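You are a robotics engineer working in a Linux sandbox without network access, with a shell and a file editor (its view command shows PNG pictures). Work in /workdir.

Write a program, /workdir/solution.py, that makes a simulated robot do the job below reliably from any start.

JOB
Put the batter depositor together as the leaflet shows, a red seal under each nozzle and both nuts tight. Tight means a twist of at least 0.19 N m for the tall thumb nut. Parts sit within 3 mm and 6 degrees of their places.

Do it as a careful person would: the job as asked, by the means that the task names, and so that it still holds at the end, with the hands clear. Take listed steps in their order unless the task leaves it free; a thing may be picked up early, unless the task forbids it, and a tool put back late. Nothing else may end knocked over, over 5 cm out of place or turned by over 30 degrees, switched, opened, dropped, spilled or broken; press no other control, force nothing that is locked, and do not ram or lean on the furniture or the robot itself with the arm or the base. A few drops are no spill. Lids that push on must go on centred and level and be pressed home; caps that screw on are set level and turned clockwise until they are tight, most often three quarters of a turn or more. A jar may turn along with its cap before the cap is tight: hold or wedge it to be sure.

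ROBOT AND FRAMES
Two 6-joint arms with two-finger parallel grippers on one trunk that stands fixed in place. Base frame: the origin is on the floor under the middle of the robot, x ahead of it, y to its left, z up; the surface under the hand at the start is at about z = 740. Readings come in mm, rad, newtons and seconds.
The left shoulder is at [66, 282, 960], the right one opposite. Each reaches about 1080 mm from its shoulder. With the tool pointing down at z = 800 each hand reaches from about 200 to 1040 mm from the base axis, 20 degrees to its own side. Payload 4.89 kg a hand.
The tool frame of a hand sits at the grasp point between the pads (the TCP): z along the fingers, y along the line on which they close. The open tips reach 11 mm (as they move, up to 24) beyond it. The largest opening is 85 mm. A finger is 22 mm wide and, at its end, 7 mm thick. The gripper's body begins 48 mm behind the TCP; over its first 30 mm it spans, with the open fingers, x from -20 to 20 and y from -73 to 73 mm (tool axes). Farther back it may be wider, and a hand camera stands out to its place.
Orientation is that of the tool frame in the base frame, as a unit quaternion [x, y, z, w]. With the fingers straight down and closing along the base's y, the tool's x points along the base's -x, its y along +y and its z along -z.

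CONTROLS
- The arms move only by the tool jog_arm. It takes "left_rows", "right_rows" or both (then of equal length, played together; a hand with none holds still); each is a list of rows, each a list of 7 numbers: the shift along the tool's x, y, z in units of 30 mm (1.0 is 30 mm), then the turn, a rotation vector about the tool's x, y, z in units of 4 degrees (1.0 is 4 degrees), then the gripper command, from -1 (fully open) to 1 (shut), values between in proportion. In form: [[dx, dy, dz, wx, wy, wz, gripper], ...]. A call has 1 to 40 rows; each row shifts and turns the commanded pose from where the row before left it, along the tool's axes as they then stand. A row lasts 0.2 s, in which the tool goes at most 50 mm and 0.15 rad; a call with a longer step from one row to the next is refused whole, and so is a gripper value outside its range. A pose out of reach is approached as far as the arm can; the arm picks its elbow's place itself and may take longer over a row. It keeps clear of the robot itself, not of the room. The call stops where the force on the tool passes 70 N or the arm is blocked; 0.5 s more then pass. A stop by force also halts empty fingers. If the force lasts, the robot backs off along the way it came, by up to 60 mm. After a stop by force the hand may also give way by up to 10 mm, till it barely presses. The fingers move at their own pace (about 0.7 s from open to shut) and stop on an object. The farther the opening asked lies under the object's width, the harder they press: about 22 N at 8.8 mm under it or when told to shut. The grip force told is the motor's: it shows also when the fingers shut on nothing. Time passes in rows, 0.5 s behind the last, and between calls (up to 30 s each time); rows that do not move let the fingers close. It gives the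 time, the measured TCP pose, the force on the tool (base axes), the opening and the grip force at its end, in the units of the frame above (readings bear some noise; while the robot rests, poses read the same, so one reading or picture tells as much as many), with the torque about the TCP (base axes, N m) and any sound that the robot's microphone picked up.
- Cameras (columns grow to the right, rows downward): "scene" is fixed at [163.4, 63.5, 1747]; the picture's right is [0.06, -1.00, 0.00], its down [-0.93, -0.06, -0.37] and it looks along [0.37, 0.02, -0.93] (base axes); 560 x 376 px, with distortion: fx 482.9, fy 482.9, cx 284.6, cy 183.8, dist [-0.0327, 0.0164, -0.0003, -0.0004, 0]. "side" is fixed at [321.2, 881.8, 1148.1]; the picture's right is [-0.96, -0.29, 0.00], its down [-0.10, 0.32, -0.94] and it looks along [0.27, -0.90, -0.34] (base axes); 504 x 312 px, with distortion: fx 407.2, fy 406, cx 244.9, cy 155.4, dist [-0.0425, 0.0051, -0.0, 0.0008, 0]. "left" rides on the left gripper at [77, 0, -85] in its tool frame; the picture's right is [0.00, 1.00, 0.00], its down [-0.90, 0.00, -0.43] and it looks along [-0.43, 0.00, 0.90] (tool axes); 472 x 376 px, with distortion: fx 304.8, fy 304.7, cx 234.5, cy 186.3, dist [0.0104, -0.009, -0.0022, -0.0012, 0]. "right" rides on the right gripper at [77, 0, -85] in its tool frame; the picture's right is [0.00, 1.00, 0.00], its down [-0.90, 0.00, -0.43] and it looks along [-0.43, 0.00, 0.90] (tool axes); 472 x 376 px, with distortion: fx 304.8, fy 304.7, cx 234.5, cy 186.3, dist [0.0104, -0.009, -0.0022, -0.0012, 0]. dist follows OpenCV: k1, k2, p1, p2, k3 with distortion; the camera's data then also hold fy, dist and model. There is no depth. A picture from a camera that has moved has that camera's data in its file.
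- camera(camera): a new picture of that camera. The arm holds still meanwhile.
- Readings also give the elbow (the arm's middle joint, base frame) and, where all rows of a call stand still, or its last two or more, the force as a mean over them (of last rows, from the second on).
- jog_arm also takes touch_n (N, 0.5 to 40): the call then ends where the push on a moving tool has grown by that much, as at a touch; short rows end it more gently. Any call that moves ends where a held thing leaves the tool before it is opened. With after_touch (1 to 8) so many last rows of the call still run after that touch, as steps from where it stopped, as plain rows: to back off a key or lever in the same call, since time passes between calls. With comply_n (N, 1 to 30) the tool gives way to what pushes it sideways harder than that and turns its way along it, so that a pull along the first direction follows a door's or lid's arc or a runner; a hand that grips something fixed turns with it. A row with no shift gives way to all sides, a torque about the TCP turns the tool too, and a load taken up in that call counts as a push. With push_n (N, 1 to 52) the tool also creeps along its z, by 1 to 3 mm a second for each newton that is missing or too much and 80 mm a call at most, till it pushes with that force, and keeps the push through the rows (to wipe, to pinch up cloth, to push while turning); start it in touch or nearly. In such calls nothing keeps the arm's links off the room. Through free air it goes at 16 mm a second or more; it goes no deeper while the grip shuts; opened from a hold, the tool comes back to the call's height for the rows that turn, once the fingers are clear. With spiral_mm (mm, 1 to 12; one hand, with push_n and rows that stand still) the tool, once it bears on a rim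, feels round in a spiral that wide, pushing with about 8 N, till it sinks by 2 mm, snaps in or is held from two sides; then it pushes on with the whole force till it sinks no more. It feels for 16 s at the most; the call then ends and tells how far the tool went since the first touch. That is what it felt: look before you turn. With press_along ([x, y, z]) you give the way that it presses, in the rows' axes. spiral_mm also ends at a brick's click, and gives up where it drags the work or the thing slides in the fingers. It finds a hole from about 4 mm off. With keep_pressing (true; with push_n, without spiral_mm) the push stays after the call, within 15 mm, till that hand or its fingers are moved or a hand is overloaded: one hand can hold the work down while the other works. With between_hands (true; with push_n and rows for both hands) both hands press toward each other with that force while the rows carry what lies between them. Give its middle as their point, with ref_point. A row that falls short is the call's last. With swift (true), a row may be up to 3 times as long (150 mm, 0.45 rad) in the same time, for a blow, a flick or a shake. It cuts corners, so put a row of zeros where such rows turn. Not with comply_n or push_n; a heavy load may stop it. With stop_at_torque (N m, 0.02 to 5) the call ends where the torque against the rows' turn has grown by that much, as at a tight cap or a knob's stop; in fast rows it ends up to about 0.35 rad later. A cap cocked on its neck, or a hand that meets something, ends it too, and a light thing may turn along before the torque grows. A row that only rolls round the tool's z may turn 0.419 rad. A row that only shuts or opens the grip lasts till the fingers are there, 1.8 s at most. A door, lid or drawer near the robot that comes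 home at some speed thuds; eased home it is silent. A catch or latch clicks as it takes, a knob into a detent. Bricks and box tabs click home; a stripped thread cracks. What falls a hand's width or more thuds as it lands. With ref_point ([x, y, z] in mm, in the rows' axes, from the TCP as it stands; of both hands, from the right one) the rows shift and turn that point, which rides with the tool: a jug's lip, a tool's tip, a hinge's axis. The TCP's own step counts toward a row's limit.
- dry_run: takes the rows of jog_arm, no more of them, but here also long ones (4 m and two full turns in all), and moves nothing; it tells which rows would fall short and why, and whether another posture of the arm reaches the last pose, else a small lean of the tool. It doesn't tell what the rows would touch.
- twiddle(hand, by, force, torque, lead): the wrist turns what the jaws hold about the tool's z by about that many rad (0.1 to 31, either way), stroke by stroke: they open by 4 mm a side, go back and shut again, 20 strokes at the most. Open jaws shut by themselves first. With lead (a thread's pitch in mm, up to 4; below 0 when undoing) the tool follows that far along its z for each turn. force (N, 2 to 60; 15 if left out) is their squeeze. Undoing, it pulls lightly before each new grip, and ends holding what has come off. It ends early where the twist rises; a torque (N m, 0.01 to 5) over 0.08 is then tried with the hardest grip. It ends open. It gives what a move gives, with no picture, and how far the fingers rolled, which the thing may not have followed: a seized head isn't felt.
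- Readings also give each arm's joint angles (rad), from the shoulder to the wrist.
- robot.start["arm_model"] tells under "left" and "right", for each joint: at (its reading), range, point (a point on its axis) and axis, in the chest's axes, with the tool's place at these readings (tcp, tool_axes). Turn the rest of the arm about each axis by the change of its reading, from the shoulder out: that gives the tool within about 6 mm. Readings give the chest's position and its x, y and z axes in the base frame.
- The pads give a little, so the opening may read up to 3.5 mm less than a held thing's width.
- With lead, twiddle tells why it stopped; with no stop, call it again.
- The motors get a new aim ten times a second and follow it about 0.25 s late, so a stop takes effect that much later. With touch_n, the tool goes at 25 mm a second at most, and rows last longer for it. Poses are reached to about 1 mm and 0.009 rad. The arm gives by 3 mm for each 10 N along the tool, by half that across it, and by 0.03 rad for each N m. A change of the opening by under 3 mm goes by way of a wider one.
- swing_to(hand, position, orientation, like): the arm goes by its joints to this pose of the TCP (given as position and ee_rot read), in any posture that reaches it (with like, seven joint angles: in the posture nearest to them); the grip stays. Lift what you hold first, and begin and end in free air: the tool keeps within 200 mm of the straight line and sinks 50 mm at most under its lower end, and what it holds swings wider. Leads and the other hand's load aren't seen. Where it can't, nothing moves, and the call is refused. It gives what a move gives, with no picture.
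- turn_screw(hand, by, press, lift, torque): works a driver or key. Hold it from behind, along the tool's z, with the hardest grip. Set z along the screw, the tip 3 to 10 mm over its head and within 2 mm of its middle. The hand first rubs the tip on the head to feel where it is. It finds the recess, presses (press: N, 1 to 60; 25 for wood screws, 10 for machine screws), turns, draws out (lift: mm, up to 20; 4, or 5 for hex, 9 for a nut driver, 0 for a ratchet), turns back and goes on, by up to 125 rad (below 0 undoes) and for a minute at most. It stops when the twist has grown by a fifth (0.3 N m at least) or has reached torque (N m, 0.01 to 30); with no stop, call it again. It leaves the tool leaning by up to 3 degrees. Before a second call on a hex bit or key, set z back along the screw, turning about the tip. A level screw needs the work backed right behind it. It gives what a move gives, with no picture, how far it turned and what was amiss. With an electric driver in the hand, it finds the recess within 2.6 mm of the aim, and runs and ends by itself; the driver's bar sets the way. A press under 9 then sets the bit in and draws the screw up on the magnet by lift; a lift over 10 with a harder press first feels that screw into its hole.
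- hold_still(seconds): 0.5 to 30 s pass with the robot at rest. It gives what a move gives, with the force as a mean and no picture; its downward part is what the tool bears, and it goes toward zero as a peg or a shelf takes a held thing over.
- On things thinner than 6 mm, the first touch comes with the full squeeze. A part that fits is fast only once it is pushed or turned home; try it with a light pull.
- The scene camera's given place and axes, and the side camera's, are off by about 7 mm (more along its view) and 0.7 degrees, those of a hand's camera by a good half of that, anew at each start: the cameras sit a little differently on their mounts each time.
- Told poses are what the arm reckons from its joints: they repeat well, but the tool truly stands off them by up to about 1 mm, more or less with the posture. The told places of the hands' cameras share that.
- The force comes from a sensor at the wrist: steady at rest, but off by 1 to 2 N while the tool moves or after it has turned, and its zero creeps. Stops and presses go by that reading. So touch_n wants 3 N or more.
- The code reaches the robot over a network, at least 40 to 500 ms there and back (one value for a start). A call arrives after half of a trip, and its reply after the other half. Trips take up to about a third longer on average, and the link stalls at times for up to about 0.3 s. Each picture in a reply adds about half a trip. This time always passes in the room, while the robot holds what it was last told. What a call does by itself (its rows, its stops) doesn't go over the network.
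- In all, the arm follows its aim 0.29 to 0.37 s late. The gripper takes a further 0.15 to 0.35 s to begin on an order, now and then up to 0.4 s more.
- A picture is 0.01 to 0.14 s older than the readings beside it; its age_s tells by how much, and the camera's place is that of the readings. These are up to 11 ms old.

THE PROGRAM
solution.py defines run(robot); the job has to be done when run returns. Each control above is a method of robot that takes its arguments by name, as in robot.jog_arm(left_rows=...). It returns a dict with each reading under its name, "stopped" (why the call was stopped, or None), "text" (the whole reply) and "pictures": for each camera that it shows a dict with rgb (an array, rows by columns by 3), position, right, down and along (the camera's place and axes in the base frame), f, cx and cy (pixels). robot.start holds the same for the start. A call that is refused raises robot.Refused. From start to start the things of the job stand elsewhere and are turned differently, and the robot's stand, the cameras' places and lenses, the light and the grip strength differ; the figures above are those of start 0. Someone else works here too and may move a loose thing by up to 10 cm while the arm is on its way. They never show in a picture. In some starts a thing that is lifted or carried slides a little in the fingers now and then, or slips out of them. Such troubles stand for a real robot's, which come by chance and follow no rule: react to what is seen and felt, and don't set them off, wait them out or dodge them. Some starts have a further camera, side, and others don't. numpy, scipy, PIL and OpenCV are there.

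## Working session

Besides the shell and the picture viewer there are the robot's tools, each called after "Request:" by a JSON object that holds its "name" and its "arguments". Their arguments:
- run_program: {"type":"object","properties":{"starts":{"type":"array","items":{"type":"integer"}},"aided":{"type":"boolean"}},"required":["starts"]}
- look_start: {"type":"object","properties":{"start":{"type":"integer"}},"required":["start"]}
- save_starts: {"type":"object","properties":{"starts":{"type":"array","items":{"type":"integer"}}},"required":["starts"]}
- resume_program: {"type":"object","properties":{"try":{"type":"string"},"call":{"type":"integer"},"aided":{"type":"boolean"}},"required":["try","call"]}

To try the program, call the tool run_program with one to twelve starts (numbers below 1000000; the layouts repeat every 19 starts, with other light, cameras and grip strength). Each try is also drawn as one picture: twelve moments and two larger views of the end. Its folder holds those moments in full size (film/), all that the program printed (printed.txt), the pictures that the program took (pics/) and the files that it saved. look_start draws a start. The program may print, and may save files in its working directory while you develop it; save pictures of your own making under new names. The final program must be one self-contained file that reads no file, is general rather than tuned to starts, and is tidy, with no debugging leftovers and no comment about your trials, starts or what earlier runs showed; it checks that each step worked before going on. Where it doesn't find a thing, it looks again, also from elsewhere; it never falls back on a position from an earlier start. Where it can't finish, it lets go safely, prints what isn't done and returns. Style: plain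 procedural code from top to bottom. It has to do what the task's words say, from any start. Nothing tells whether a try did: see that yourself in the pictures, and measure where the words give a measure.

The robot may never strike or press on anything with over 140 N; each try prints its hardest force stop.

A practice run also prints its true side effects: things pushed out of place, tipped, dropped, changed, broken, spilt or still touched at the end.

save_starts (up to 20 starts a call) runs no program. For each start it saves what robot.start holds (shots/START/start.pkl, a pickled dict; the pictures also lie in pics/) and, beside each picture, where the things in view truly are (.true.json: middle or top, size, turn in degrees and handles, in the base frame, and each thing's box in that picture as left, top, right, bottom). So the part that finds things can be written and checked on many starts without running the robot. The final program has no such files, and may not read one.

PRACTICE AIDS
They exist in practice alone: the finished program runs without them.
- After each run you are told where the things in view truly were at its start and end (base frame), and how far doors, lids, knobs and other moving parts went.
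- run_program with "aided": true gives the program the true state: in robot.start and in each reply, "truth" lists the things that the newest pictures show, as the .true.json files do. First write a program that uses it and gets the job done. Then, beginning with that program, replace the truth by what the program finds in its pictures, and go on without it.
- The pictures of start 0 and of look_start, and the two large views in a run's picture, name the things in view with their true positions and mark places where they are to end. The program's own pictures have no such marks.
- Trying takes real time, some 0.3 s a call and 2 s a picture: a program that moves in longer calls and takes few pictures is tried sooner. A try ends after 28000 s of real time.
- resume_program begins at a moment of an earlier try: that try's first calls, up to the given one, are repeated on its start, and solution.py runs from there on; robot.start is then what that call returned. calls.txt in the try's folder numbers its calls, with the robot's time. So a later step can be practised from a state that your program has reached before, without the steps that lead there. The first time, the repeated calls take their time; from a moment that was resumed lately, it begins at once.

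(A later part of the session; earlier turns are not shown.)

```bash
cd /workdir && sed -n 1,330p src/50_task.py
```

```text
# ---------------------------------------------------------------- picking up and setting down

# How a part is gripped: its width there, the point of contact in its own frame, how far the
# finger tips pass that point, and the height in its frame below which they must not come.
GRIPS = {'valve': (14, (-30, 0, 6), 4.5, 1.2), 'pin': (16, (0, 0, 29), 9, 18.5), 'seal': (30, (0, 0, 5.5), 4, 1.2),
         'nozzle': (23.6, (0, 0, 13), 7.5, 5), 'plate': (38, (0, 0, 5.5), 4, 1.2), 'nut': (26, (0, 0, 23), 10, 6)}
TOPPLED_GRIPS = {**GRIPS, 'valve': (13, (-30, 0, 6), 3, -99), 'seal': (30, (0, 0, 4), 3, -99),
                 'nozzle': (32, (0, 0, 2), 5, -99)}
# How much wider than the part the fingers open: as a rule, and where room is short.
SPARES = (14.0, 7.0)
PITCHES = (-55, -45, -35, -20, 0, 8, 16, 24, 35)


def skew(in_hand):
    """The angle between the fingers and the part's way down onto its seat."""
    return 180 - tilt(in_hand)


def righting_pitch(in_hand):
    """The tool's pitch at which the held part stands upright."""
    return np.degrees(np.arctan2(-in_hand[0, 2], -in_hand[2, 2]))


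def grasp_pose(kind, pose, rotation, grip):
    """The tool's pose that takes the part as deep and as centrally as the table and the part allow."""
    width, contact, bite, shoulder = grip
    floor = apply(pose, SOLIDS[kind])[:, 2].min() + 1.2
    offsets = grid(X, 8, Z, bite - 1.5, 0.5)
    tips = apply(pose, contact) + (offsets + bite * Z) @ rotation.T
    corners = np.array([tips + side * rotation[:, 0] for side in (11, -11)])
    excess = np.maximum(floor - corners[..., 2], shoulder - apply(inverse(pose), corners)[..., 2]).max(axis=0)
    best = np.argmin(np.linalg.norm(offsets * [0.5, 0, 1], axis=1) + 100 * np.maximum(excess, 0))
    return frame(tips[best] - rotation[:, 2] * tip_reach(width), rotation)


def lying(kind, pose):
    return kind in PROFILES and 8 < tilt(pose) < 172


def on_body(pose):
    return pose[2, 3] > TABLE + BORE_FLOOR


def course(kind, pose):
    """The heading of a part's length."""
    return heading(pose[:3, 2]) if lying(kind, pose) else 0 if kind in PROFILES else heading(pose[:3, 0])


def approach(kind, pose, yaw, pitch):
    """The tool's rotation for a grip. It follows the slant of a plate."""
    return pose[:3, :3] @ pointing(yaw, pitch) if kind == 'plate' else pointing(course(kind, pose) + yaw, pitch)


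def rough_grips(kind, pose, yaw):
    """Grips askew on a lying part, at its middle and to both sides. They serve only to bring it out into the open."""
    aside, across = approach(kind, pose, yaw, 0).T[:2] @ pose[:3, :3]
    spread = (SOLIDS[kind] - RESTS[kind][0]) @ across
    middle = RESTS[kind][0] + across * (spread.min() + spread.max()) / 2
    return [(np.ptp(spread), tuple(middle + aside * offset), 5, -99) for offset in (0, 8, -8)]


def ways_to_take(kind, pose):
    """Grips, turns from the part's course and pitches, each with a cost for how ill it then sits in the hand."""
    ways, grip = [], (GRIPS if tilt(pose) < 45 else TOPPLED_GRIPS)[kind]
    for yaw, pitch in itertools.product(range(-180, 180, 15 if kind in PROFILES else 180), PITCHES):
        if lying(kind, pose) and yaw % 180:
            ways += [(rough, yaw, pitch, 535 + abs(pitch) - 3 * abs(yaw % 90 - 45) + 100 * min(rank, 1))
                     for rank, rough in enumerate(rough_grips(kind, pose, yaw))]
        elif tilt(pose) > 8 and kind in PROFILES:
            needed = righting_pitch(frame(rotation=approach(kind, pose, yaw, pitch).T) @ pose)
            ways.append((grip, yaw, pitch, abs(needed) + 2 * abs(needed - np.clip(needed, PITCHES[0], PITCHES[-1]))))
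        else:
            ways.append((grip, yaw, pitch, 1.5 * abs(pitch) + 400 * (abs(pitch) > 25)))
    return ways


def plan_grasp(thing, seat):
    """The cost, hand, grip, turn, pitch and opening of the best way to take this thing to the seat."""
    kind, pose, points = thing['kind'], thing['pose'], obstacles(but=thing)
    above_seat = frame(apply(state['body'] @ seat, 90 * Z), pointing(0))
    options = []
    for hand, (grip, yaw, pitch, cost) in itertools.product(HANDS, ways_to_take(kind, pose)):
        grasp = grasp_pose(kind, pose, approach(kind, pose, yaw, pitch), grip)
        path = [grasp, grasp @ frame(-45 * Z), shifted(grasp, 50 * Z)]
        if not all(reachable(hand, stop) for stop in path):
            continue
        cost += (0 if reachable(hand, above_seat) and (kind, hand) != ('valve', 'left') else 100)
        cost += 80 * sum(distance(grasp, other) < 10 and angle_between(grasp, other) < 25 for other in state['tried'])
        cost += abs(wrapped(course(kind, pose) + yaw + 60 * SIDE[hand])) / 20
        cost -= SIDE[hand] * np.clip(pose[1, 3] - state['body'][1, 3], -150, 150) / 15
        straddled = grip[0] if on_body(pose) or kind == 'plate' and tilt(pose) > 8 else 0
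        for spare in SPARES:
            wide = grip[0] + spare
            gap = min(clearance(hand, stop, wide, points, None, straddled) for stop in path[:3 if pitch else 1])
            tips = apply(grasp, [[0, side * (wide / 2 + 7.5), tip_reach(wide)] for side in (1, -1)])
            if gap > 0 and tips[:, 2].min() > TABLE:
                options.append((cost + 3 * max(15 - gap, 0) + 40 * max(4 - gap, 0) + 5 * (SPARES[0] - spare),
                                hand, grip, yaw, pitch, wide))
            if gap > 4:
                break
    return min(options, default=(np.inf,))


def squared_up(kind, in_hand, contact):
    """The part's pose in the tool's frame once the pads have centred it and turned it parallel to them."""
    axis, centre = in_hand[:3, 2], apply(in_hand, contact)
    across = axis if abs(axis[1]) > 0.7 else unit(Y - axis * axis[1]) if kind in PROFILES else in_hand[:3, 1]
    swing = Rotation.from_rotvec(np.cross(across * np.sign(across[1]), Y)).as_matrix()
    return frame(centre * [1, 0, 1], swing) @ frame(-centre) @ in_hand


def drag_clear(robot, thing):
    """Draws the plate by a hole, or the valve by its handle, away from what leaves the fingers no room."""
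    kind, pose, points = thing['kind'], thing['pose'], obstacles(but=thing)
    away = max((turn(Z, course(kind, pose)) @ Y * side for side in (1, -1)),
               key=lambda way: np.linalg.norm((points - pose[:3, 3] - 60 * way)[:, :2], axis=1).min())
    if kind == 'plate':
        wide, leans = 0, [(heading(-away), 20), (heading(away), -20)]
        tips = [apply(pose, [x, 0, 7]) - 5 * away for x in PORTS[1:3]]
    else:
        wide, leans = 34, [(course(kind, pose) + yaw, 0) for yaw in (0, 180)]
        tips = [apply(pose, [-142, 0, 14]) + 5 * Z]
    options = []
    for hand, tip, lean in itertools.product(HANDS, tips, leans):
        hold = frame(tip, pointing(*lean)) @ frame(-tip_reach(wide) * Z)
        path = [shifted(hold, 40 * Z), hold, shifted(hold, 60 * away)]
        if all(reachable(hand, stop) for stop in path):
            room = sum(clearance(hand, stop, wide, points) for stop in path)
            options.append((room - abs(wrapped(lean[0])) / 50, hand, path))
    if not options:
        raise RuntimeError(f'no hand reaches the {kind}')
    _, hand, (above, hold, _) = max(options, key=lambda option: option[0])
    make_way(robot, hand)
    state['asked'][hand] = wide
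    travel(robot, hand, above)
    feel(robot, hand, hold, 4)
    set_fingers(robot, hand, 0)
    here = tool(hand)
    if kind == 'plate':
        slide = [shifted(here, away * way - Z * min(way / 3, pose[2, 3] - TABLE)) for way in np.linspace(0, 60, 40)]
        jog(robot, hand, slide, push_n=3, press_along=downward(hand))
    else:
        feel(robot, hand, shifted(here, 60 * away), 15, 5)
    set_fingers(robot, hand, wide)
    move(robot, hand, shifted(tool(hand), 50 * Z - 3 * away))
    state['unsure'] = True


def pick(robot, kind, seat):
    """Takes what is astray on the body, else the handiest part of this kind, else what is in that one's way."""
    wanted = ([thing for thing in state['things'] if on_body(thing['pose'])]
              or [thing for thing in state['things'] if thing['kind'] == kind])
    if not wanted:
        raise RuntimeError(f'no loose {kind} is in sight')
    plan, thing = min(((plan_grasp(thing, seat), thing) for thing in wanted), key=lambda item: item[0][0])
    if plan[0] > 300 and thing['kind'] not in PROFILES and not on_body(thing['pose']):
        drag_clear(robot, thing)
        return
    neighbours = sorted((other for other in state['things'] if other['kind'] in SEATS),
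                        key=lambda other: distance(other['pose'], thing['pose']))
    for other in neighbours:
        if distance(other['pose'], thing['pose']) < 60 and (plan := plan_grasp(other, seat))[0] < np.inf:
            take(robot, other, plan)
            return
    state['missed'].append(thing['pose'])
    raise RuntimeError(f'no hand can get at the {thing["kind"]}')


def take(robot, thing, plan):
    kind, pose = thing['kind'], thing['pose']
    _, hand, grip, yaw, pitch, wide = plan
    make_way(robot, hand)
    state['asked'][hand] = wide
    state['tried'].append(grasp_pose(kind, pose, approach(kind, pose, yaw, pitch), grip))
    travel(robot, hand, state['tried'][-1] @ frame(-45 * Z))
    upright = tilt(pose) < 8 and not on_body(pose)
    pose, score = locate(look(robot, hand), kind if upright else 'toppled ' + kind, pose)
    if score < (0.58 if upright else min(LEAST[kind][1], 0.55)) + 0.12 * outlying(pose[:3, 3]):
        state['missed'].append(thing['pose'])
        raise RuntimeError(f'the {kind} is not where it was')
    grasp = grasp_pose(kind, pose, approach(kind, pose, yaw, pitch), grip)
    move(robot, hand, grasp @ frame(-36 * Z))
    touched = feel(robot, hand, grasp, 6, 4)
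    if distance(tool(hand), grasp) > (grip[2] - 3 if touched else 7):
        move(robot, hand, grasp @ frame(-45 * Z))
        raise RuntimeError(f'the fingers do not get round the {kind}')
    set_fingers(robot, hand, 0)
    rough = lying(kind, pose) and yaw % 180 != 0
    width = max(opening(hand), 8) if rough else grip[0]
    if not width - 5 < opening(hand) < width + 2:
        state['missed'].append(thing['pose'])
        set_fingers(robot, hand, wide)
        move(robot, hand, grasp @ frame(-45 * Z))
        raise RuntimeError(f'the fingers missed the {kind}')
    in_hand = squared_up(kind, inverse(tool(hand)) @ pose, grip[1])
    state['held'] = {'hand': hand, 'kind': kind, 'pose': in_hand, 'taken': in_hand, 'width': width,
                     'tries': SEAT_TRIES if rough else 0}
    state['things'] = [other for other in state['things'] if other is not thing]
    if not on_body(pose):
        slant_away(robot, hand)


def slant_away(robot, hand):
    """Lifts the held part on a slant if something overhangs it."""
    start, points = tool(hand), obstacles()
    ways = 70 * Z + np.vstack([np.zeros(3), 20 * spokes(8)])
    gaps = [min(clearance(hand, shifted(start, share * way), opening(hand), points, load_of(hand))
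                for share in np.linspace(0.2, 1.2, 6)) for way in ways]
    if gaps[0] < min(5, max(gaps) - 2):
        move(robot, hand, shifted(start, ways[np.argmax(gaps)]))


def let_go(robot):
    hand = state['held']['hand']
    set_fingers(robot, hand, state['held']['width'] + 12)
    state['held'] = None
    move(robot, hand, tool(hand) @ frame(-50 * Z))


def set_down(robot):
    """Puts the held part on a free spot of the table, as upright as the hand can turn it."""
    held, points = state['held'], obstacles()
    hand, kind = held['hand'], held['kind']

    def awry(lean):
        part = frame(rotation=pointing(0, *lean)) @ held['pose']
        return tilt(part) + 0.3 * abs(lean[0]) + (0 if kind in PROFILES else 300 * abs(part[2, 0]))

    rolls = (0, 48, -48) if kind == 'valve' else (0,)
    lean = min(itertools.product(range(PITCHES[0], PITCHES[-1] + 1), rolls), key=awry)
    corners = [[[11 * side, 0, tip_reach(held['width'])], [0, 85 * side, -42]] for side in (1, -1)]
    ends = np.vstack([load_of(hand), *corners])
    middle = np.array([state['leaflet'][0, 3] - 270, state['leaflet'][1, 3], TABLE])
    options = []
    for spot, yaw in itertools.product(middle + grid(X, 160, Y, 320, 32), range(-135, 180, 45)):
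        rotation = pointing(yaw, *lean)
        pose = frame(spot - (ends @ rotation[2]).min() * Z, rotation)
        if all(reachable(hand, stop) for stop in (pose, shifted(pose, 60 * Z), pose @ frame(-50 * Z))):
            gap = min(clearance(hand, pose, held['width'] + 12, points, load_of(hand)),
                      clearance(hand, pose @ frame(-50 * Z), held['width'] + 12, points))
            room = np.linalg.norm(points - spot, axis=1).min()
            options.append((10 * max(25 - gap, 0) + max(110 - room, 0) + np.hypot(spot[1] / 8, (spot - middle)[0] / 4)
                            + abs(wrapped(yaw + 90 * SIDE[hand])) / 10, pose))
    if not options:
        raise RuntimeError(f'the {hand} hand reaches no free spot for the {kind}')
    pose = min(options, key=lambda option: option[0])[1]
    travel(robot, hand, shifted(pose, 25 * Z))
    feel(robot, hand, shifted(pose, -10 * Z), 4)
    let_go(robot)
    state['unsure'] = True


# ---------------------------------------------------------------- fitting the parts

# For each kind of part, in the leaflet's order: where along the body, how high, and how long its way in is.
SEATS = {'valve': ((0.0,), BORE_FLOOR, BODY_END + VALVE_TIP), 'pin': ((PIN_HOLE,), PIN_SEAT, 18),
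         'seal': (PORTS, DECK, 16), 'nozzle': (PORTS[::-1], NOZZLE_SEAT, 8), 'plate': ((0.0,), PLATE_SEAT, 34),
         'nut': (STUDS, THREAD_START, 8)}
# After so many tries with one grip, the part is set down and taken anew.
SEAT_TRIES = 2


def seat_of(kind, x):
    return frame([x, 0, SEATS[kind][1]])


def plan_seat(seat):
    """The seat, turned about the upright so that the hand has room and its camera looks along the body."""
    held, points = state['held'], obstacles()
    hand, options = held['hand'], []
    across = heading(inverse(held['pose'])[:3, 1])
    for spin in {'valve': (0,), 'plate': (0, 180)}.get(held['kind'], np.arange(0, 360, 45) - across):
        spun = seat @ frame(rotation=turn(Z, spin))
        pose = state['body'] @ spun @ inverse(held['pose'])
        if held['kind'] == 'valve' or reachable(hand, pose) and reachable(hand, shifted(pose, 60 * Z)):
            gap = clearance(hand, shifted(pose, 8 * Z), held['width'] + 12, points, between_fingers=held['width'])
            options.append((100 * max(3 - gap, 0) + 1000 * (gap <= 0) + 300 * abs(np.cos(np.radians(across + spin)))
                            + abs(wrapped(across + spin + 90 * SIDE[hand])), spun))
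    if not options:
        raise RuntimeError(f'the {hand} hand does not reach the seat')
    return min(options, key=lambda option: option[0])[1]


def sight_seat(robot, seat, offset):
    """Holds the part near its seat and looks at both. Returns the tool's pose that has it seated.

    A second try follows a look at the body from all sides, so it goes ahead even if the hand hides the body.
    """
    held = state['held']
    hand = held['hand']
    travel(robot, hand, state['body'] @ shifted(seat, offset) @ inverse(held['pose']))
    view = look(robot, hand)
    held['pose'] = seen_in_hand(view)
    view = mask_out(view, apply(view['tool'], load_of(hand)))
    if held['kind'] == 'pin':
        expected = state['body'] @ frame([PIN_HOLE, 0, BORE_FLOOR + 12])
        hole, score = locate(view, 'pin hole', expected)
        if score > 0.75:
            return shifted(state['body'] @ seat, hole[:3, 3] - expected[:3, 3]) @ inverse(held['pose'])
    if check_body([view]) or held['tries'] > 1:
        return state['body'] @ seat @ inverse(held['pose'])
    raise RuntimeError(f'the seat of the {held["kind"]} is not where it was')


def lower_onto(robot, seat):
    """Lowers the held part onto its seat, feeling for the way in if it meets a rim."""
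    hand, kind = state['held']['hand'], state['held']['kind']
    depth = SEATS[kind][2]
    goal = sight_seat(robot, seat, {'plate': (0, 50, 65), 'nut': (-seat[0, 3], 0, 60)}.get(kind, (0, 0, depth + 42)))
    move(robot, hand, shifted(goal, Z * max(depth + 20, 45)), shifted(goal, Z * (depth + 8)))
    touched = feel(robot, hand, shifted(goal, -9 * Z), 5)
    for reach in (1.0, 1.6, 0.8, 1.3) if kind == 'plate' else (1.0, 1.6):
        if not touched or tool(hand)[2, 3] < goal[2, 3] + (1.0 if kind == 'plate' else 2.5):
            break
        here, down = tool(hand), downward(hand)
        if kind == 'plate':
            centre = here @ state['held']['pose']
            sways = [frame(rotation=turn(Z, 1.2 * reach * side)) for side in (1, -1)]
            sways += [frame(1.5 * reach * way) for way in spokes(4)]
            poses = [pose for sway in sways for pose in [centre @ sway @ inverse(centre) @ here] * 3 + [here]]
            jog(robot, hand, poses + [here], push_n=4, press_along=down)
        else:
            jog(robot, hand, [here] * 3, push_n=8, spiral_mm=3.5 * reach, press_along=down)
    short = tool(hand)[2, 3] - goal[2, 3]
    if not touched or short > 4:
        move(robot, hand, shifted(tool(hand), Z * (depth + 20 - short)))
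        raise RuntimeError(f'the {kind} does not go onto its seat')
    let_go(robot)
```

```bash
cd /workdir && sed -n 330,600p src/50_task.py
```

```text
    let_go(robot)


def slide_valve_in(robot, seat):
    """Finds the bore with the valve's tip and slides the valve in until the fingers near the body."""
    hand, depth = state['held']['hand'], SEATS['valve'][2]
    goal = sight_seat(robot, seat, (-60, 50, 80))
    way, aside = state['body'][:3, :2].T
    entry = shifted(goal, -way * depth)
    move(robot, hand, shifted(entry, -15 * way + 80 * Z), shifted(entry, -15 * way))
    for left, up in ((0, 0), (0, 3), (0, -3), (3, 0), (-3, 0), (0, 6), (0, -6)):
        aim = shifted(entry, left * aside + up * Z)
        move(robot, hand, shifted(aim, -8 * way))
        if not feel(robot, hand, shifted(aim, 15 * way), 4):
            break
    else:
        move(robot, hand, shifted(entry, -20 * way))
        raise RuntimeError('the valve does not enter the bore')
    feel(robot, hand, shifted(aim, 155 * way), 7, 5)
    if (tool(hand) - entry)[:3, 3] @ way < 70:
        feel(robot, hand, shifted(aim, -20 * way), 15, 5)
        raise RuntimeError('the valve binds in the bore')
    let_go(robot)


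def push_valve_home(robot):
    """Pushes a valve that sticks out of the bore home with the finger tips, if there is one."""
    hand, body = 'right', state['body']
    way, rotation = body[:3, 0], pointing(heading(body[:3, 0]))
    make_way(robot, hand)
    state['asked'][hand] = 85
    travel(robot, hand, within_reach(hand, aimed_at(apply(body, [-260, 0, DECK]), rotation, 290)))
    middle = shifted(body @ seat_of('valve', 0), -120 * way)
    valve, score = best_match([look(robot, hand)], 'handle', [middle], grid(way, 122, body[:3, 1], 4, 1))
    if score < 0.6:
        return
    out = -apply(inverse(body), valve[:3, 3])[0]
    home = frame(apply(body, [-154 - 11, 0, BORE_FLOOR + 2 + tip_reach(0)]), rotation)
    state['asked'][hand] = 4
    move(robot, hand, shifted(home, -way * (out + 18) + 70 * Z), shifted(home, -way * (out + 18)))
    if not feel(robot, hand, shifted(home, -6 * way), 8, 5):
        feel(robot, hand, shifted(home, 2 * way), 4)
    state['asked'][hand] = 60
    move(robot, hand, shifted(tool(hand), -8 * way), shifted(tool(hand), -8 * way + 90 * Z))


def confirm(robot, hand, kind, seat):
    """Looks whether the part sits on its seat: from where the hand is and, in doubt, from three more sides."""
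    if not seen_in_place([look(robot, hand)], kind, seat) and not seen_in_place(inspect_body(robot), kind, seat):
        raise RuntimeError(f'the {kind} is not seen on its seat')


def fit(robot, kind, x):
    """One try at getting a part of this kind onto its seat. It may only get as far as righting one."""
    seat = seat_of(kind, x)
    if state['held'] is None:
        pick(robot, kind, seat)
    held = state['held']
    if held is None:
        return
    hand = held['hand']
    held['tries'] += 1
    awkward = (kind, hand) == ('valve', 'left') or skew(held['pose']) > (58 if kind == 'pin' else 32)
    if held['kind'] != kind or held['tries'] > SEAT_TRIES or awkward:
        set_down(robot)
        return
    if kind == 'valve':
        slide_valve_in(robot, seat)
        push_valve_home(robot)
    else:
        lower_onto(robot, plan_seat(seat))
    confirm(robot, hand, kind, seat)
    state['fitted'][kind, x] = seat
    if kind == 'pin':
        push_valve_home(robot)


# ---------------------------------------------------------------- tightening

# The twist to tighten with (N m), and the one that has to do if the fingers slip before that.
TWISTS = (0.27, 0.21)
LEAD = 1.0


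def turn_nut(robot, x, down_to):
    """Screws the nut down to this height, or until it has twice withstood the twist. Returns whether it has."""
    seat = state['fitted']['nut', x]
    hand = 'left' if (state['body'] @ seat)[1, 3] > 0 else 'right'
    rotation = pointing(heading(state['body'][:3, 0]) - 90 - 90 * SIDE[hand])
    make_way(robot, hand)
    state['asked'][hand] = 60
    travel(robot, hand, shifted(grasp_pose('nut', state['body'] @ seat, rotation, GRIPS['nut']), 45 * Z))
    confirm(robot, hand, 'nut', seat)
    grasp = grasp_pose('nut', state['body'] @ seat, rotation, GRIPS['nut'])
    make_way(robot, hand)
    set_fingers(robot, hand, GRIPS['nut'][0] + SPARES[0])
    travel(robot, hand, shifted(grasp, 30 * Z))
    if feel(robot, hand, grasp, 6, 4):
        raise RuntimeError('the fingers met something beside the nut')
    height, holds = seat[2, 3], 0
    while height > down_to + 0.1 and holds < 2:
        twist, limit = (TWISTS[0], max(down_to, NUT_SEAT - 1.2)) if height > NUT_SEAT - 1 else (TWISTS[1], down_to)
        reply = note(robot.twiddle(hand=hand, by=min((height - limit) * 2 * np.pi / LEAD, 31), torque=twist, lead=LEAD))
        rolled, resisted = reply['fingers rolled'], 'rose to the torque' in reply['text']
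        holds = 0 if not resisted else holds + 1 if rolled < 0.6 else 1
        height -= max(rolled, 0 if resisted else 1) * LEAD / (2 * np.pi)
        seat[2, 3] = max(height, NUT_SEAT)
    move(robot, hand, shifted(tool(hand), 50 * Z))
    return holds == 2


def run_nut_down(robot, x):
    """Brings the nut just short of the plate, so that tightening the other one cannot tip the plate."""
    turn_nut(robot, x, NUT_SEAT + 0.5)
    state['done'].add(('run down', x))


def tighten_nut(robot, x):
    if not turn_nut(robot, x, NUT_SEAT - 3):
        raise RuntimeError('a nut does not get tight')
    state['done'].add(('tight', x))


# ---------------------------------------------------------------- the job

STEPS = [(kind, x) for kind in SEATS for x in SEATS[kind][0]]
STEPS += [('run down', STUDS[1]), ('tight', STUDS[0]), ('tight', STUDS[1])]
TRIES = 26


def review_seats(views, kind):
    """Finds out which seats of the work in hand are filled."""
    for part in ('nozzle', 'plate') if kind == 'plate' else (kind if kind in SEATS else 'nut',):
        for x in SEATS[part][0]:
            seat = state['fitted'].get((part, x), seat_of(part, x))
            if seen_in_place(views, part, seat):
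                state['fitted'][part, x] = seat
            elif seen_near_seat(views, part, seat) is None:
                state['fitted'].pop((part, x), None)


def take_stock(robot, kind):
    """At the start and after a trouble: finds out what is held and where everything is."""
    note(robot.hold_still(seconds=1.0))
    held = state['held']
    if held is not None and opening(held['hand']) < 3:
        print(f'The {held["kind"]} has slipped out of the fingers.')
        state['held'] = None
    elif held is not None and opening(held['hand']) < held['width'] - 6:
        held.update(width=opening(held['hand']), tries=SEAT_TRIES)
    if state['held'] is not None:
        inspect_body(robot)
    elif state['leaflet'] is None:
        state['things'] = find_things(survey(robot), [])
    else:
        views = survey(robot)
        if kind == 'valve':
            push_valve_home(robot)
        close_views = inspect_body(robot)
        review_seats(close_views, kind)
        state['things'] = find_things(views, close_views)
    state['unsure'] = False


def steps_left():
    return [step for step in STEPS if step not in state['fitted'] and step not in state['done']]


def finish(robot):
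    """Lets go of what is still held, takes a last look at finished work, and takes the hands away."""
    if state['held'] is not None:
        set_down(robot)
    if not steps_left():
        views = inspect_body(robot)
        for (kind, x), seat in list(state['fitted'].items()):
            if kind != 'seal' and not seen_in_place(views, kind, seat):
                print(f'The last look does not confirm the {kind} at {x:+.0f} mm.')
                del state['fitted'][kind, x]
    for hand in HANDS:
        park(robot, hand)


def run(robot):
    state.update(readings=dict(robot.start), mount={hand: np.eye(4) for hand in HANDS}, calibrated={},
                 wood={hand: [] for hand in HANDS}, asked={hand: 85 for hand in HANDS}, held=None, body=None,
                 leaflet=None, things=[], missed=[], tried=[], fitted={}, done=set(), surveys=0, unsure=True)
    tries = dict.fromkeys(STEPS, 0)
    while steps_left() and tries[steps_left()[0]] < TRIES:
        kind, x = steps_left()[0]
        tries[kind, x] += 1
        try:
            if state['unsure']:
                take_stock(robot, kind)
            elif kind == 'run down':
                run_nut_down(robot, x)
            elif kind == 'tight':
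                tighten_nut(robot, x)
            else:
                fit(robot, kind, x)
        except (RuntimeError, robot.Refused) as trouble:
            print(f'Trouble: {trouble}.')
            state['unsure'] = True
    try:
        finish(robot)
    except (RuntimeError, robot.Refused) as trouble:
        print(f'Trouble while finishing: {trouble}.')
    undone = ', '.join(f'{kind} at {x:+.0f} mm' for kind, x in steps_left())
    print(f'Not done: {undone}.' if undone else 'The depositor is put together and both nuts are tight.')
```

View /workdir/runs/030_start129/film.png

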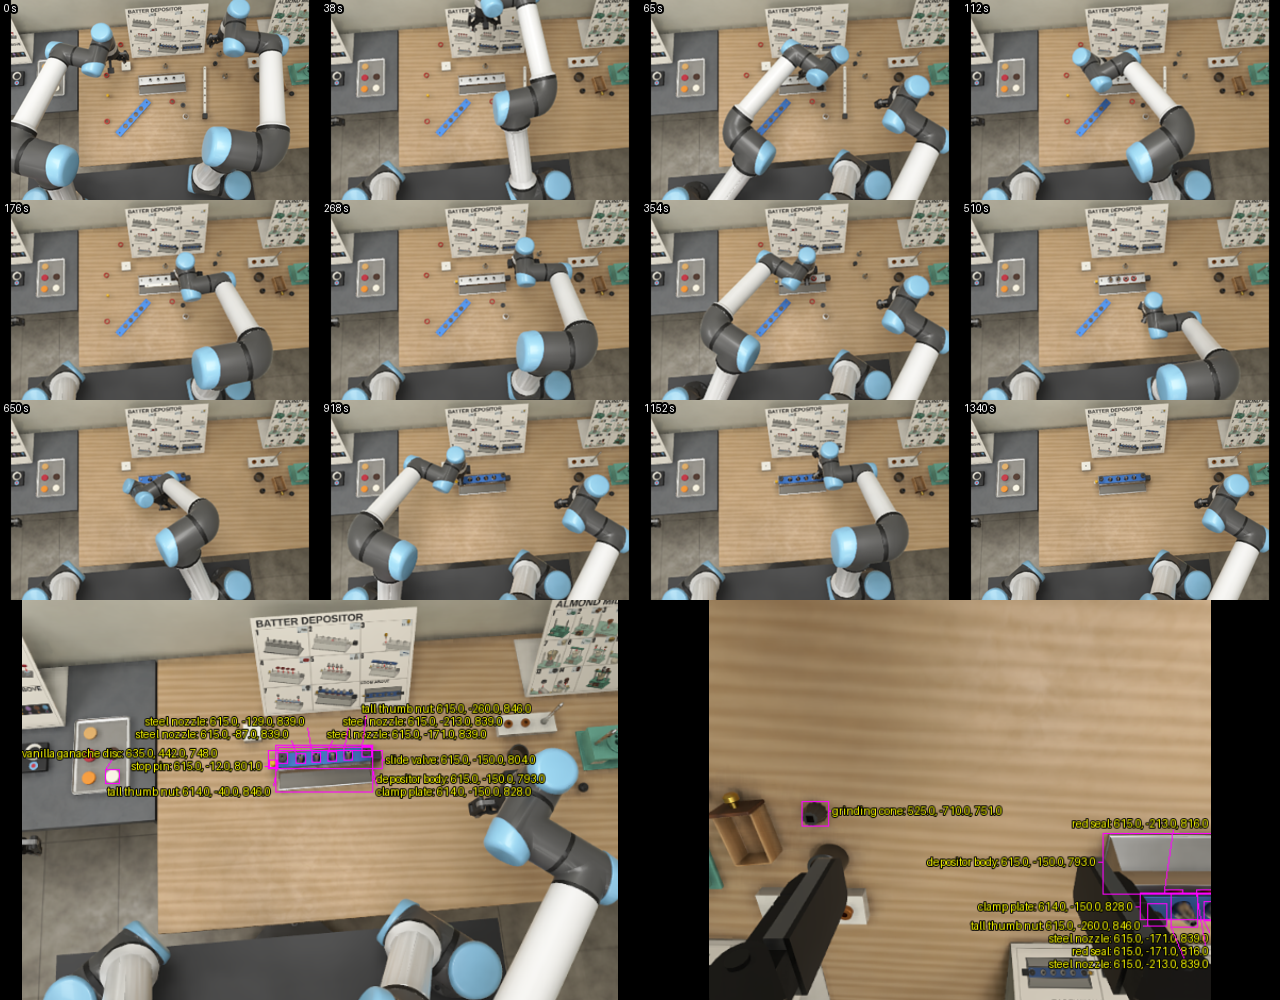

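```bash
cd /workdir && for s in 118 119 123 129; do echo == $s; ls runs/030_start$s/pics/*.png | xargs -n1 basename | tr '\n' ' '; echo; done; awk '{printf "%s:%s:%s ", $1,$2,substr($4,1,3)}' runs/030_start129/calls.txt
```

```text
== 118
000_left.png 000_right.png 000_scene.png 000_side.png 005_left.png 007_left.png 010_left.png 012_left.png 015_left.png 017_left.png 021_right.png 024_right.png 026_right.png 029_right.png 031_right.png 034_right.png 038_left.png 041_left.png 043_left.png 046_left.png 048_left.png 051_left.png 053_left.png 056_left.png 060_right.png 063_right.png 065_right.png 068_right.png 070_right.png 073_right.png 075_right.png 078_right.png 081_right.png 087_right.png 097_right.png 103_right.png 107_left.png 112_left.png 118_left.png 122_right.png 131_left.png 137_left.png 143_left.png 146_left.png 151_left.png 157_left.png 159_left.png 165_left.png 170_left.png 173_left.png 178_left.png 185_left.png 189_right.png 194_right.png 199_right.png 202_right.png 207_right.png 212_right.png 215_right.png 220_right.png 225_right.png 228_right.png 233_right.png 238_right.png 242_left.png 247_left.png 253_left.png 257_right.png 262_right.png 267_right.png 270_right.png 275_right.png 280_right.png 283_left.png 296_right.png 311_left.png 321_right.png 323_right.png 325_right.png 
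== 119
000_left.png 000_right.png 000_scene.png 000_side.png 005_left.png 007_left.png 010_left.png 012_left.png 015_left.png 017_left.png 021_right.png 024_right.png 026_right.png 029_right.png 031_right.png 034_right.png 038_left.png 041_left.png 044_left.png 046_left.png 049_left.png 051_left.png 054_left.png 056_left.png 060_right.png 063_right.png 065_right.png 068_right.png 070_right.png 073_right.png 075_right.png 078_right.png 081_right.png 086_left.png 088_left.png 090_left.png 093_left.png 095_left.png 097_left.png 102_right.png 104_right.png 107_right.png 109_right.png 111_right.png 113_right.png 116_right.png 118_right.png 120_right.png 123_right.png 126_right.png 131_right.png 141_right.png 146_right.png 150_left.png 156_left.png 161_left.png 165_right.png 173_left.png 178_left.png 184_left.png 186_left.png 192_left.png 198_left.png 201_left.png 206_left.png 211_left.png 214_left.png 219_left.png 224_left.png 228_right.png 233_right.png 238_right.png 242_left.png 247_left.png 252_left.png 256_right.png 261_right.png 266_right.png 268_right.png 274_right.png 279_right.png 282_left.png 288_left.png 294_left.png 298_right.png 303_right.png 308_right.png 310_right.png 316_right.png 321_right.png 324_left.png 336_right.png 350_left.png 359_right.png 361_right.png 363_right.png 
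== 123
000_left.png 000_right.png 000_scene.png 000_side.png 005_left.png 007_left.png 010_left.png 012_left.png 015_left.png 017_left.png 021_right.png 024_right.png 026_right.png 029_right.png 031_right.png 034_right.png 038_left.png 040_left.png 043_left.png 045_left.png 048_left.png 050_left.png 053_left.png 055_left.png 059_right.png 062_right.png 064_right.png 067_right.png 069_right.png 072_right.png 074_right.png 077_right.png 080_right.png 086_right.png 095_right.png 102_right.png 106_left.png 112_left.png 118_left.png 122_right.png 124_right.png 126_right.png 128_right.png 137_left.png 143_left.png 149_left.png 152_left.png 157_left.png 164_left.png 167_left.png 172_left.png 179_left.png 181_left.png 188_left.png 194_left.png 198_right.png 203_right.png 209_right.png 211_right.png 217_right.png 222_right.png 226_left.png 231_left.png 237_left.png 241_right.png 246_right.png 251_right.png 255_left.png 260_left.png 270_left.png 273_right.png 275_right.png 277_right.png 280_right.png 285_right.png 292_right.png 294_right.png 299_right.png 304_right.png 308_left.png 320_right.png 333_left.png 343_right.png 346_right.png 348_right.png 
== 129
000_left.png 000_right.png 000_scene.png 000_side.png 005_left.png 008_left.png 010_left.png 013_left.png 015_left.png 018_left.png 022_right.png 024_right.png 027_right.png 029_right.png 032_right.png 034_right.png 039_left.png 042_left.png 044_left.png 047_left.png 049_left.png 052_left.png 054_left.png 057_left.png 061_right.png 064_right.png 066_right.png 069_right.png 071_right.png 074_right.png 076_right.png 079_right.png 082_right.png 088_right.png 097_right.png 103_right.png 107_left.png 113_left.png 118_left.png 122_right.png 131_left.png 137_left.png 142_left.png 145_left.png 150_left.png 157_left.png 159_left.png 165_left.png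 170_left.png 174_right.png 180_right.png 185_right.png 188_right.png 193_right.png 198_right.png 201_right.png 206_right.png 211_right.png 214_right.png 219_right.png 224_right.png 227_right.png 232_right.png 237_right.png 241_left.png 246_left.png 252_left.png 256_right.png 261_right.png 266_right.png 269_right.png 282_left.png 284_left.png 286_left.png 288_left.png 290_left.png 292_left.png 296_right.png 298_right.png 301_right.png 303_right.png 305_right.png 307_right.png 309_right.png 311_right.png 313_right.png 317_left.png 329_left.png 331_left.png 333_left.png 335_left.png 337_left.png 339_left.png 342_right.png 344_right.png 346_right.png 348_right.png 350_right.png 352_right.png 355_right.png 357_right.png 359_right.png 362_left.png 367_left.png 373_left.png 376_right.png 386_right.png 398_right.png 408_right.png 410_right.png 412_right.png 
1:1.7:hol 2:5.1:jog 3:7.8:jog 4:8.1:cam 5:11.2:jog 6:11.5:cam 7:14.1:jog 8:14.3:cam 9:17.5:jog 10:17.8:cam 11:20.5:jog 12:20.8:cam 13:23.9:jog 14:24.2:cam 15:27.6:jog 16:31.1:jog 17:31.4:cam 18:34.5:jog 19:34.8:cam 20:37.6:jog 21:37.9:cam 22:41.0:jog 23:41.3:cam 24:44.2:jog 25:44.5:cam 26:47.6:jog 27:47.9:cam 28:54.4:jog 29:59.6:jog 30:59.9:cam 31:64.7:jog 32:65.0:cam 33:68.1:jog 34:68.4:cam 35:71.5:jog 36:71.8:cam 37:74.7:jog 38:75.0:cam 39:78.7:jog 40:79.0:cam 41:83.0:jog 42:83.3:cam 43:86.3:jog 44:86.6:cam 45:95.4:jog 46:99.9:jog 47:100.2:cam 48:104.9:jog 49:105.2:cam 50:108.3:jog 51:108.6:cam 52:111.7:jog 53:112.0:cam 54:115.0:jog 55:115.2:cam 56:119.0:jog 57:119.2:cam 58:123.2:jog 59:123.5:cam 60:126.3:jog 61:126.7:cam 62:163.3:jog 63:163.6:cam 64:165.2:jog 65:167.9:jog 66:169.6:jog 67:175.9:jog 68:176.3:cam 69:180.6:jog 70:181.9:jog 71:184.6:jog 72:191.2:jog 73:193.3:jog 74:195.2:jog 75:198.6:jog 76:198.9:cam 77:202.0:jog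 78:208.2:jog 79:209.9:jog 80:212.2:jog 81:212.6:cam 82:221.9:jog 83:227.4:jog 84:227.8:cam 85:229.3:jog 86:231.8:jog 87:233.5:jog 88:238.7:jog 89:239.0:cam 90:240.7:jog 91:244.0:jog 92:245.8:jog 93:247.7:jog 94:248.0:cam 95:253.5:jog 96:259.1:jog 97:259.4:cam 98:262.7:jog 99:264.2:jog 100:266.1:jog 101:268.4:jog 102:285.5:jog 103:290.8:jog 104:291.1:cam 105:292.7:jog 106:295.2:jog 107:297.1:jog 108:302.9:jog 109:303.2:cam 110:304.9:jog 111:308.2:jog 112:309.9:jog 113:311.9:jog 114:312.2:cam 115:328.5:jog 116:328.8:cam 117:330.3:jog 118:333.1:jog 119:335.1:jog 120:340.5:jog 121:340.8:cam 122:342.5:jog 123:344.5:jog 124:353.6:jog 125:355.6:jog 126:357.5:jog 127:357.8:cam 128:370.6:jog 129:370.9:cam 130:372.4:jog 131:375.2:jog 132:376.9:jog 133:382.8:jog 134:383.1:cam 135:384.9:jog 136:388.2:jog 137:390.0:jog 138:391.9:jog 139:392.2:cam 140:405.2:jog 141:410.3:jog 142:410.6:cam 143:412.1:jog 144:414.6:jog 145:416.4:jog 146:420.5:jog 147:420.8:cam 148:422.6:jog 149:425.9:jog 150:427.6:jog 151:429.6:jog 152:429.9:cam 153:442.3:jog 154:442.6:cam 155:444.1:jog 156:446.9:jog 157:448.6:jog 158:454.2:jog 159:454.5:cam 160:456.2:jog 161:458.9:jog 162:460.7:jog 163:462.6:jog 164:462.9:cam 165:475.3:jog 166:475.6:cam 167:477.1:jog 168:479.8:jog 169:481.7:jog 170:487.3:jog 171:487.6:cam 172:489.3:jog 173:491.8:jog 174:493.5:jog 175:495.4:jog 176:495.8:cam 177:509.6:jog 178:509.9:cam 179:511.4:jog 180:514.2:jog 181:516.0:jog 182:520.5:jog 183:520.8:cam 184:522.5:jog 185:525.0:jog 186:526.7:jog 187:528.6:jog 188:529.0:cam 189:541.4:jog 190:541.7:cam 191:543.2:jog 192:545.7:jog 193:547.7:jog 194:552.5:jog 195:552.8:cam 196:554.5:jog 197:557.0:jog 198:558.7:jog 199:560.6:jog 200:561.0:cam 201:566.3:jog 202:571.9:jog 203:572.2:cam 204:573.7:jog 205:576.2:jog 206:578.1:jog 207:582.6:jog 208:583.0:cam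 209:585.3:jog 210:589.3:jog 211:595.2:jog 212:597.8:jog 213:599.7:jog 214:600.0:cam 215:612.0:jog 216:617.0:jog 217:617.3:cam 218:618.8:jog 219:621.5:jog 220:623.2:jog 221:628.6:jog 222:628.9:cam 223:631.7:jog 224:634.3:jog 225:636.0:jog 226:637.9:jog 227:638.2:cam 228:649.5:jog 229:649.8:cam 230:651.3:jog 231:653.9:jog 232:655.6:jog 233:670.1:jog 234:673.3:jog 235:675.1:jog 236:677.0:jog 237:678.8:hol 238:684.6:jog 239:688.3:jog 240:690.2:jog 241:690.5:cam 242:693.6:jog 243:694.0:cam 244:696.6:jog 245:697.0:cam 246:700.1:jog 247:700.4:cam 248:703.2:jog 249:703.5:cam 250:706.6:jog 251:706.9:cam 252:709.9:jog 253:713.6:jog 254:715.8:jog 255:716.0:cam 256:719.2:jog 257:719.5:cam 258:722.2:jog 259:722.5:cam 260:725.6:jog 261:726.0:cam 262:728.9:jog 263:729.2:cam 264:732.3:jog 265:732.6:cam 266:739.5:jog 267:739.9:cam 268:743.0:jog 269:743.3:cam 270:746.4:jog 271:746.7:cam 272:781.0:jog 273:788.1:jog 274:788.5:cam 275:790.0:jog 276:792.7:jog 277:794.6:jog 278:806.6:jog 279:809.9:jog 280:811.7:jog 281:813.6:jog 282:815.4:hol 283:821.4:jog 284:823.5:jog 285:823.8:cam 286:827.0:jog 287:827.3:cam 288:830.0:jog 289:830.3:cam 290:833.5:jog 291:833.8:cam 292:836.7:jog 293:837.0:cam 294:840.1:jog 295:840.4:cam 296:843.7:jog 297:847.0:jog 298:847.4:cam 299:850.5:jog 300:850.8:cam 301:853.7:jog 302:854.0:cam 303:857.3:jog 304:857.6:cam 305:860.7:jog 306:861.0:cam 307:864.1:jog 308:864.4:cam 309:870.4:jog 310:870.6:cam 311:873.8:jog 312:874.1:cam 313:877.2:jog 314:877.6:cam 315:895.6:jog 316:901.2:jog 317:901.5:cam 318:903.1:jog 319:905.6:jog 320:907.5:jog 321:912.3:jog 322:912.6:cam 323:915.6:jog 324:918.0:jog 325:919.8:jog 326:921.7:jog 327:922.0:cam 328:926.9:jog 329:932.2:jog 330:932.5:cam 331:934.4:jog 332:936.1:jog 333:938.4:jog 334:1004.7:twi 335:1068.4:twi 336:1070.9:jog 337:1078.5:jog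 338:1078.8:cam 339:1080.9:jog 340:1082.7:jog 341:1085.0:jog 342:1151.5:twi 343:1213.8:twi 344:1248.6:twi 345:1261.4:twi 346:1263.9:jog 347:1268.3:jog 348:1268.5:cam 349:1270.5:jog 350:1272.2:jog 351:1274.5:jog 352:1293.0:twi 353:1308.9:twi 354:1321.5:twi 355:1324.1:jog 356:1328.0:jog 357:1328.3:cam 358:1331.4:jog 359:1331.7:cam 360:1334.8:jog 361:1335.2:cam 362:1339.7:jog 
```

```bash
cd /workdir && cat > dev/mont.py <<'E'
import sys
from PIL import Image, ImageDraw
out, cols, *fs = sys.argv[1:]
cols = int(cols)
ims = [Image.open(f).convert('RGB') for f in fs]
w = max(i.width for i in ims); h = max(i.height for i in ims)
M = Image.new('RGB', (w*cols, h*((len(ims)+cols-1)//cols)))
for k,(i,f) in enumerate(zip(ims,fs)):
    ImageDraw.Draw(i).text((4,4), f.replace('runs/',''), fill=(255,255,0))
    M.paste(i, (k%cols*w, k//cols*h))
M.save(out)
E
P=runs/030_start129/pics; python dev/mont.py dev/m1.png 3 $P/269_right.png $P/317_left.png $P/362_left.png runs/030_start129/film/00_0s.png runs/030_start129/film/07_510s.png runs/030_start129/film/08_650s.png
python dev/mont.py dev/m2.png 3 runs/030_start118/pics/{185_left,194_right,253_left}.png runs/030_start119/pics/{224_left,233_right,279_right}.png runs/030_start123/pics/{194_left,203_right,251_right}.png
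```

```text
(no output)
```

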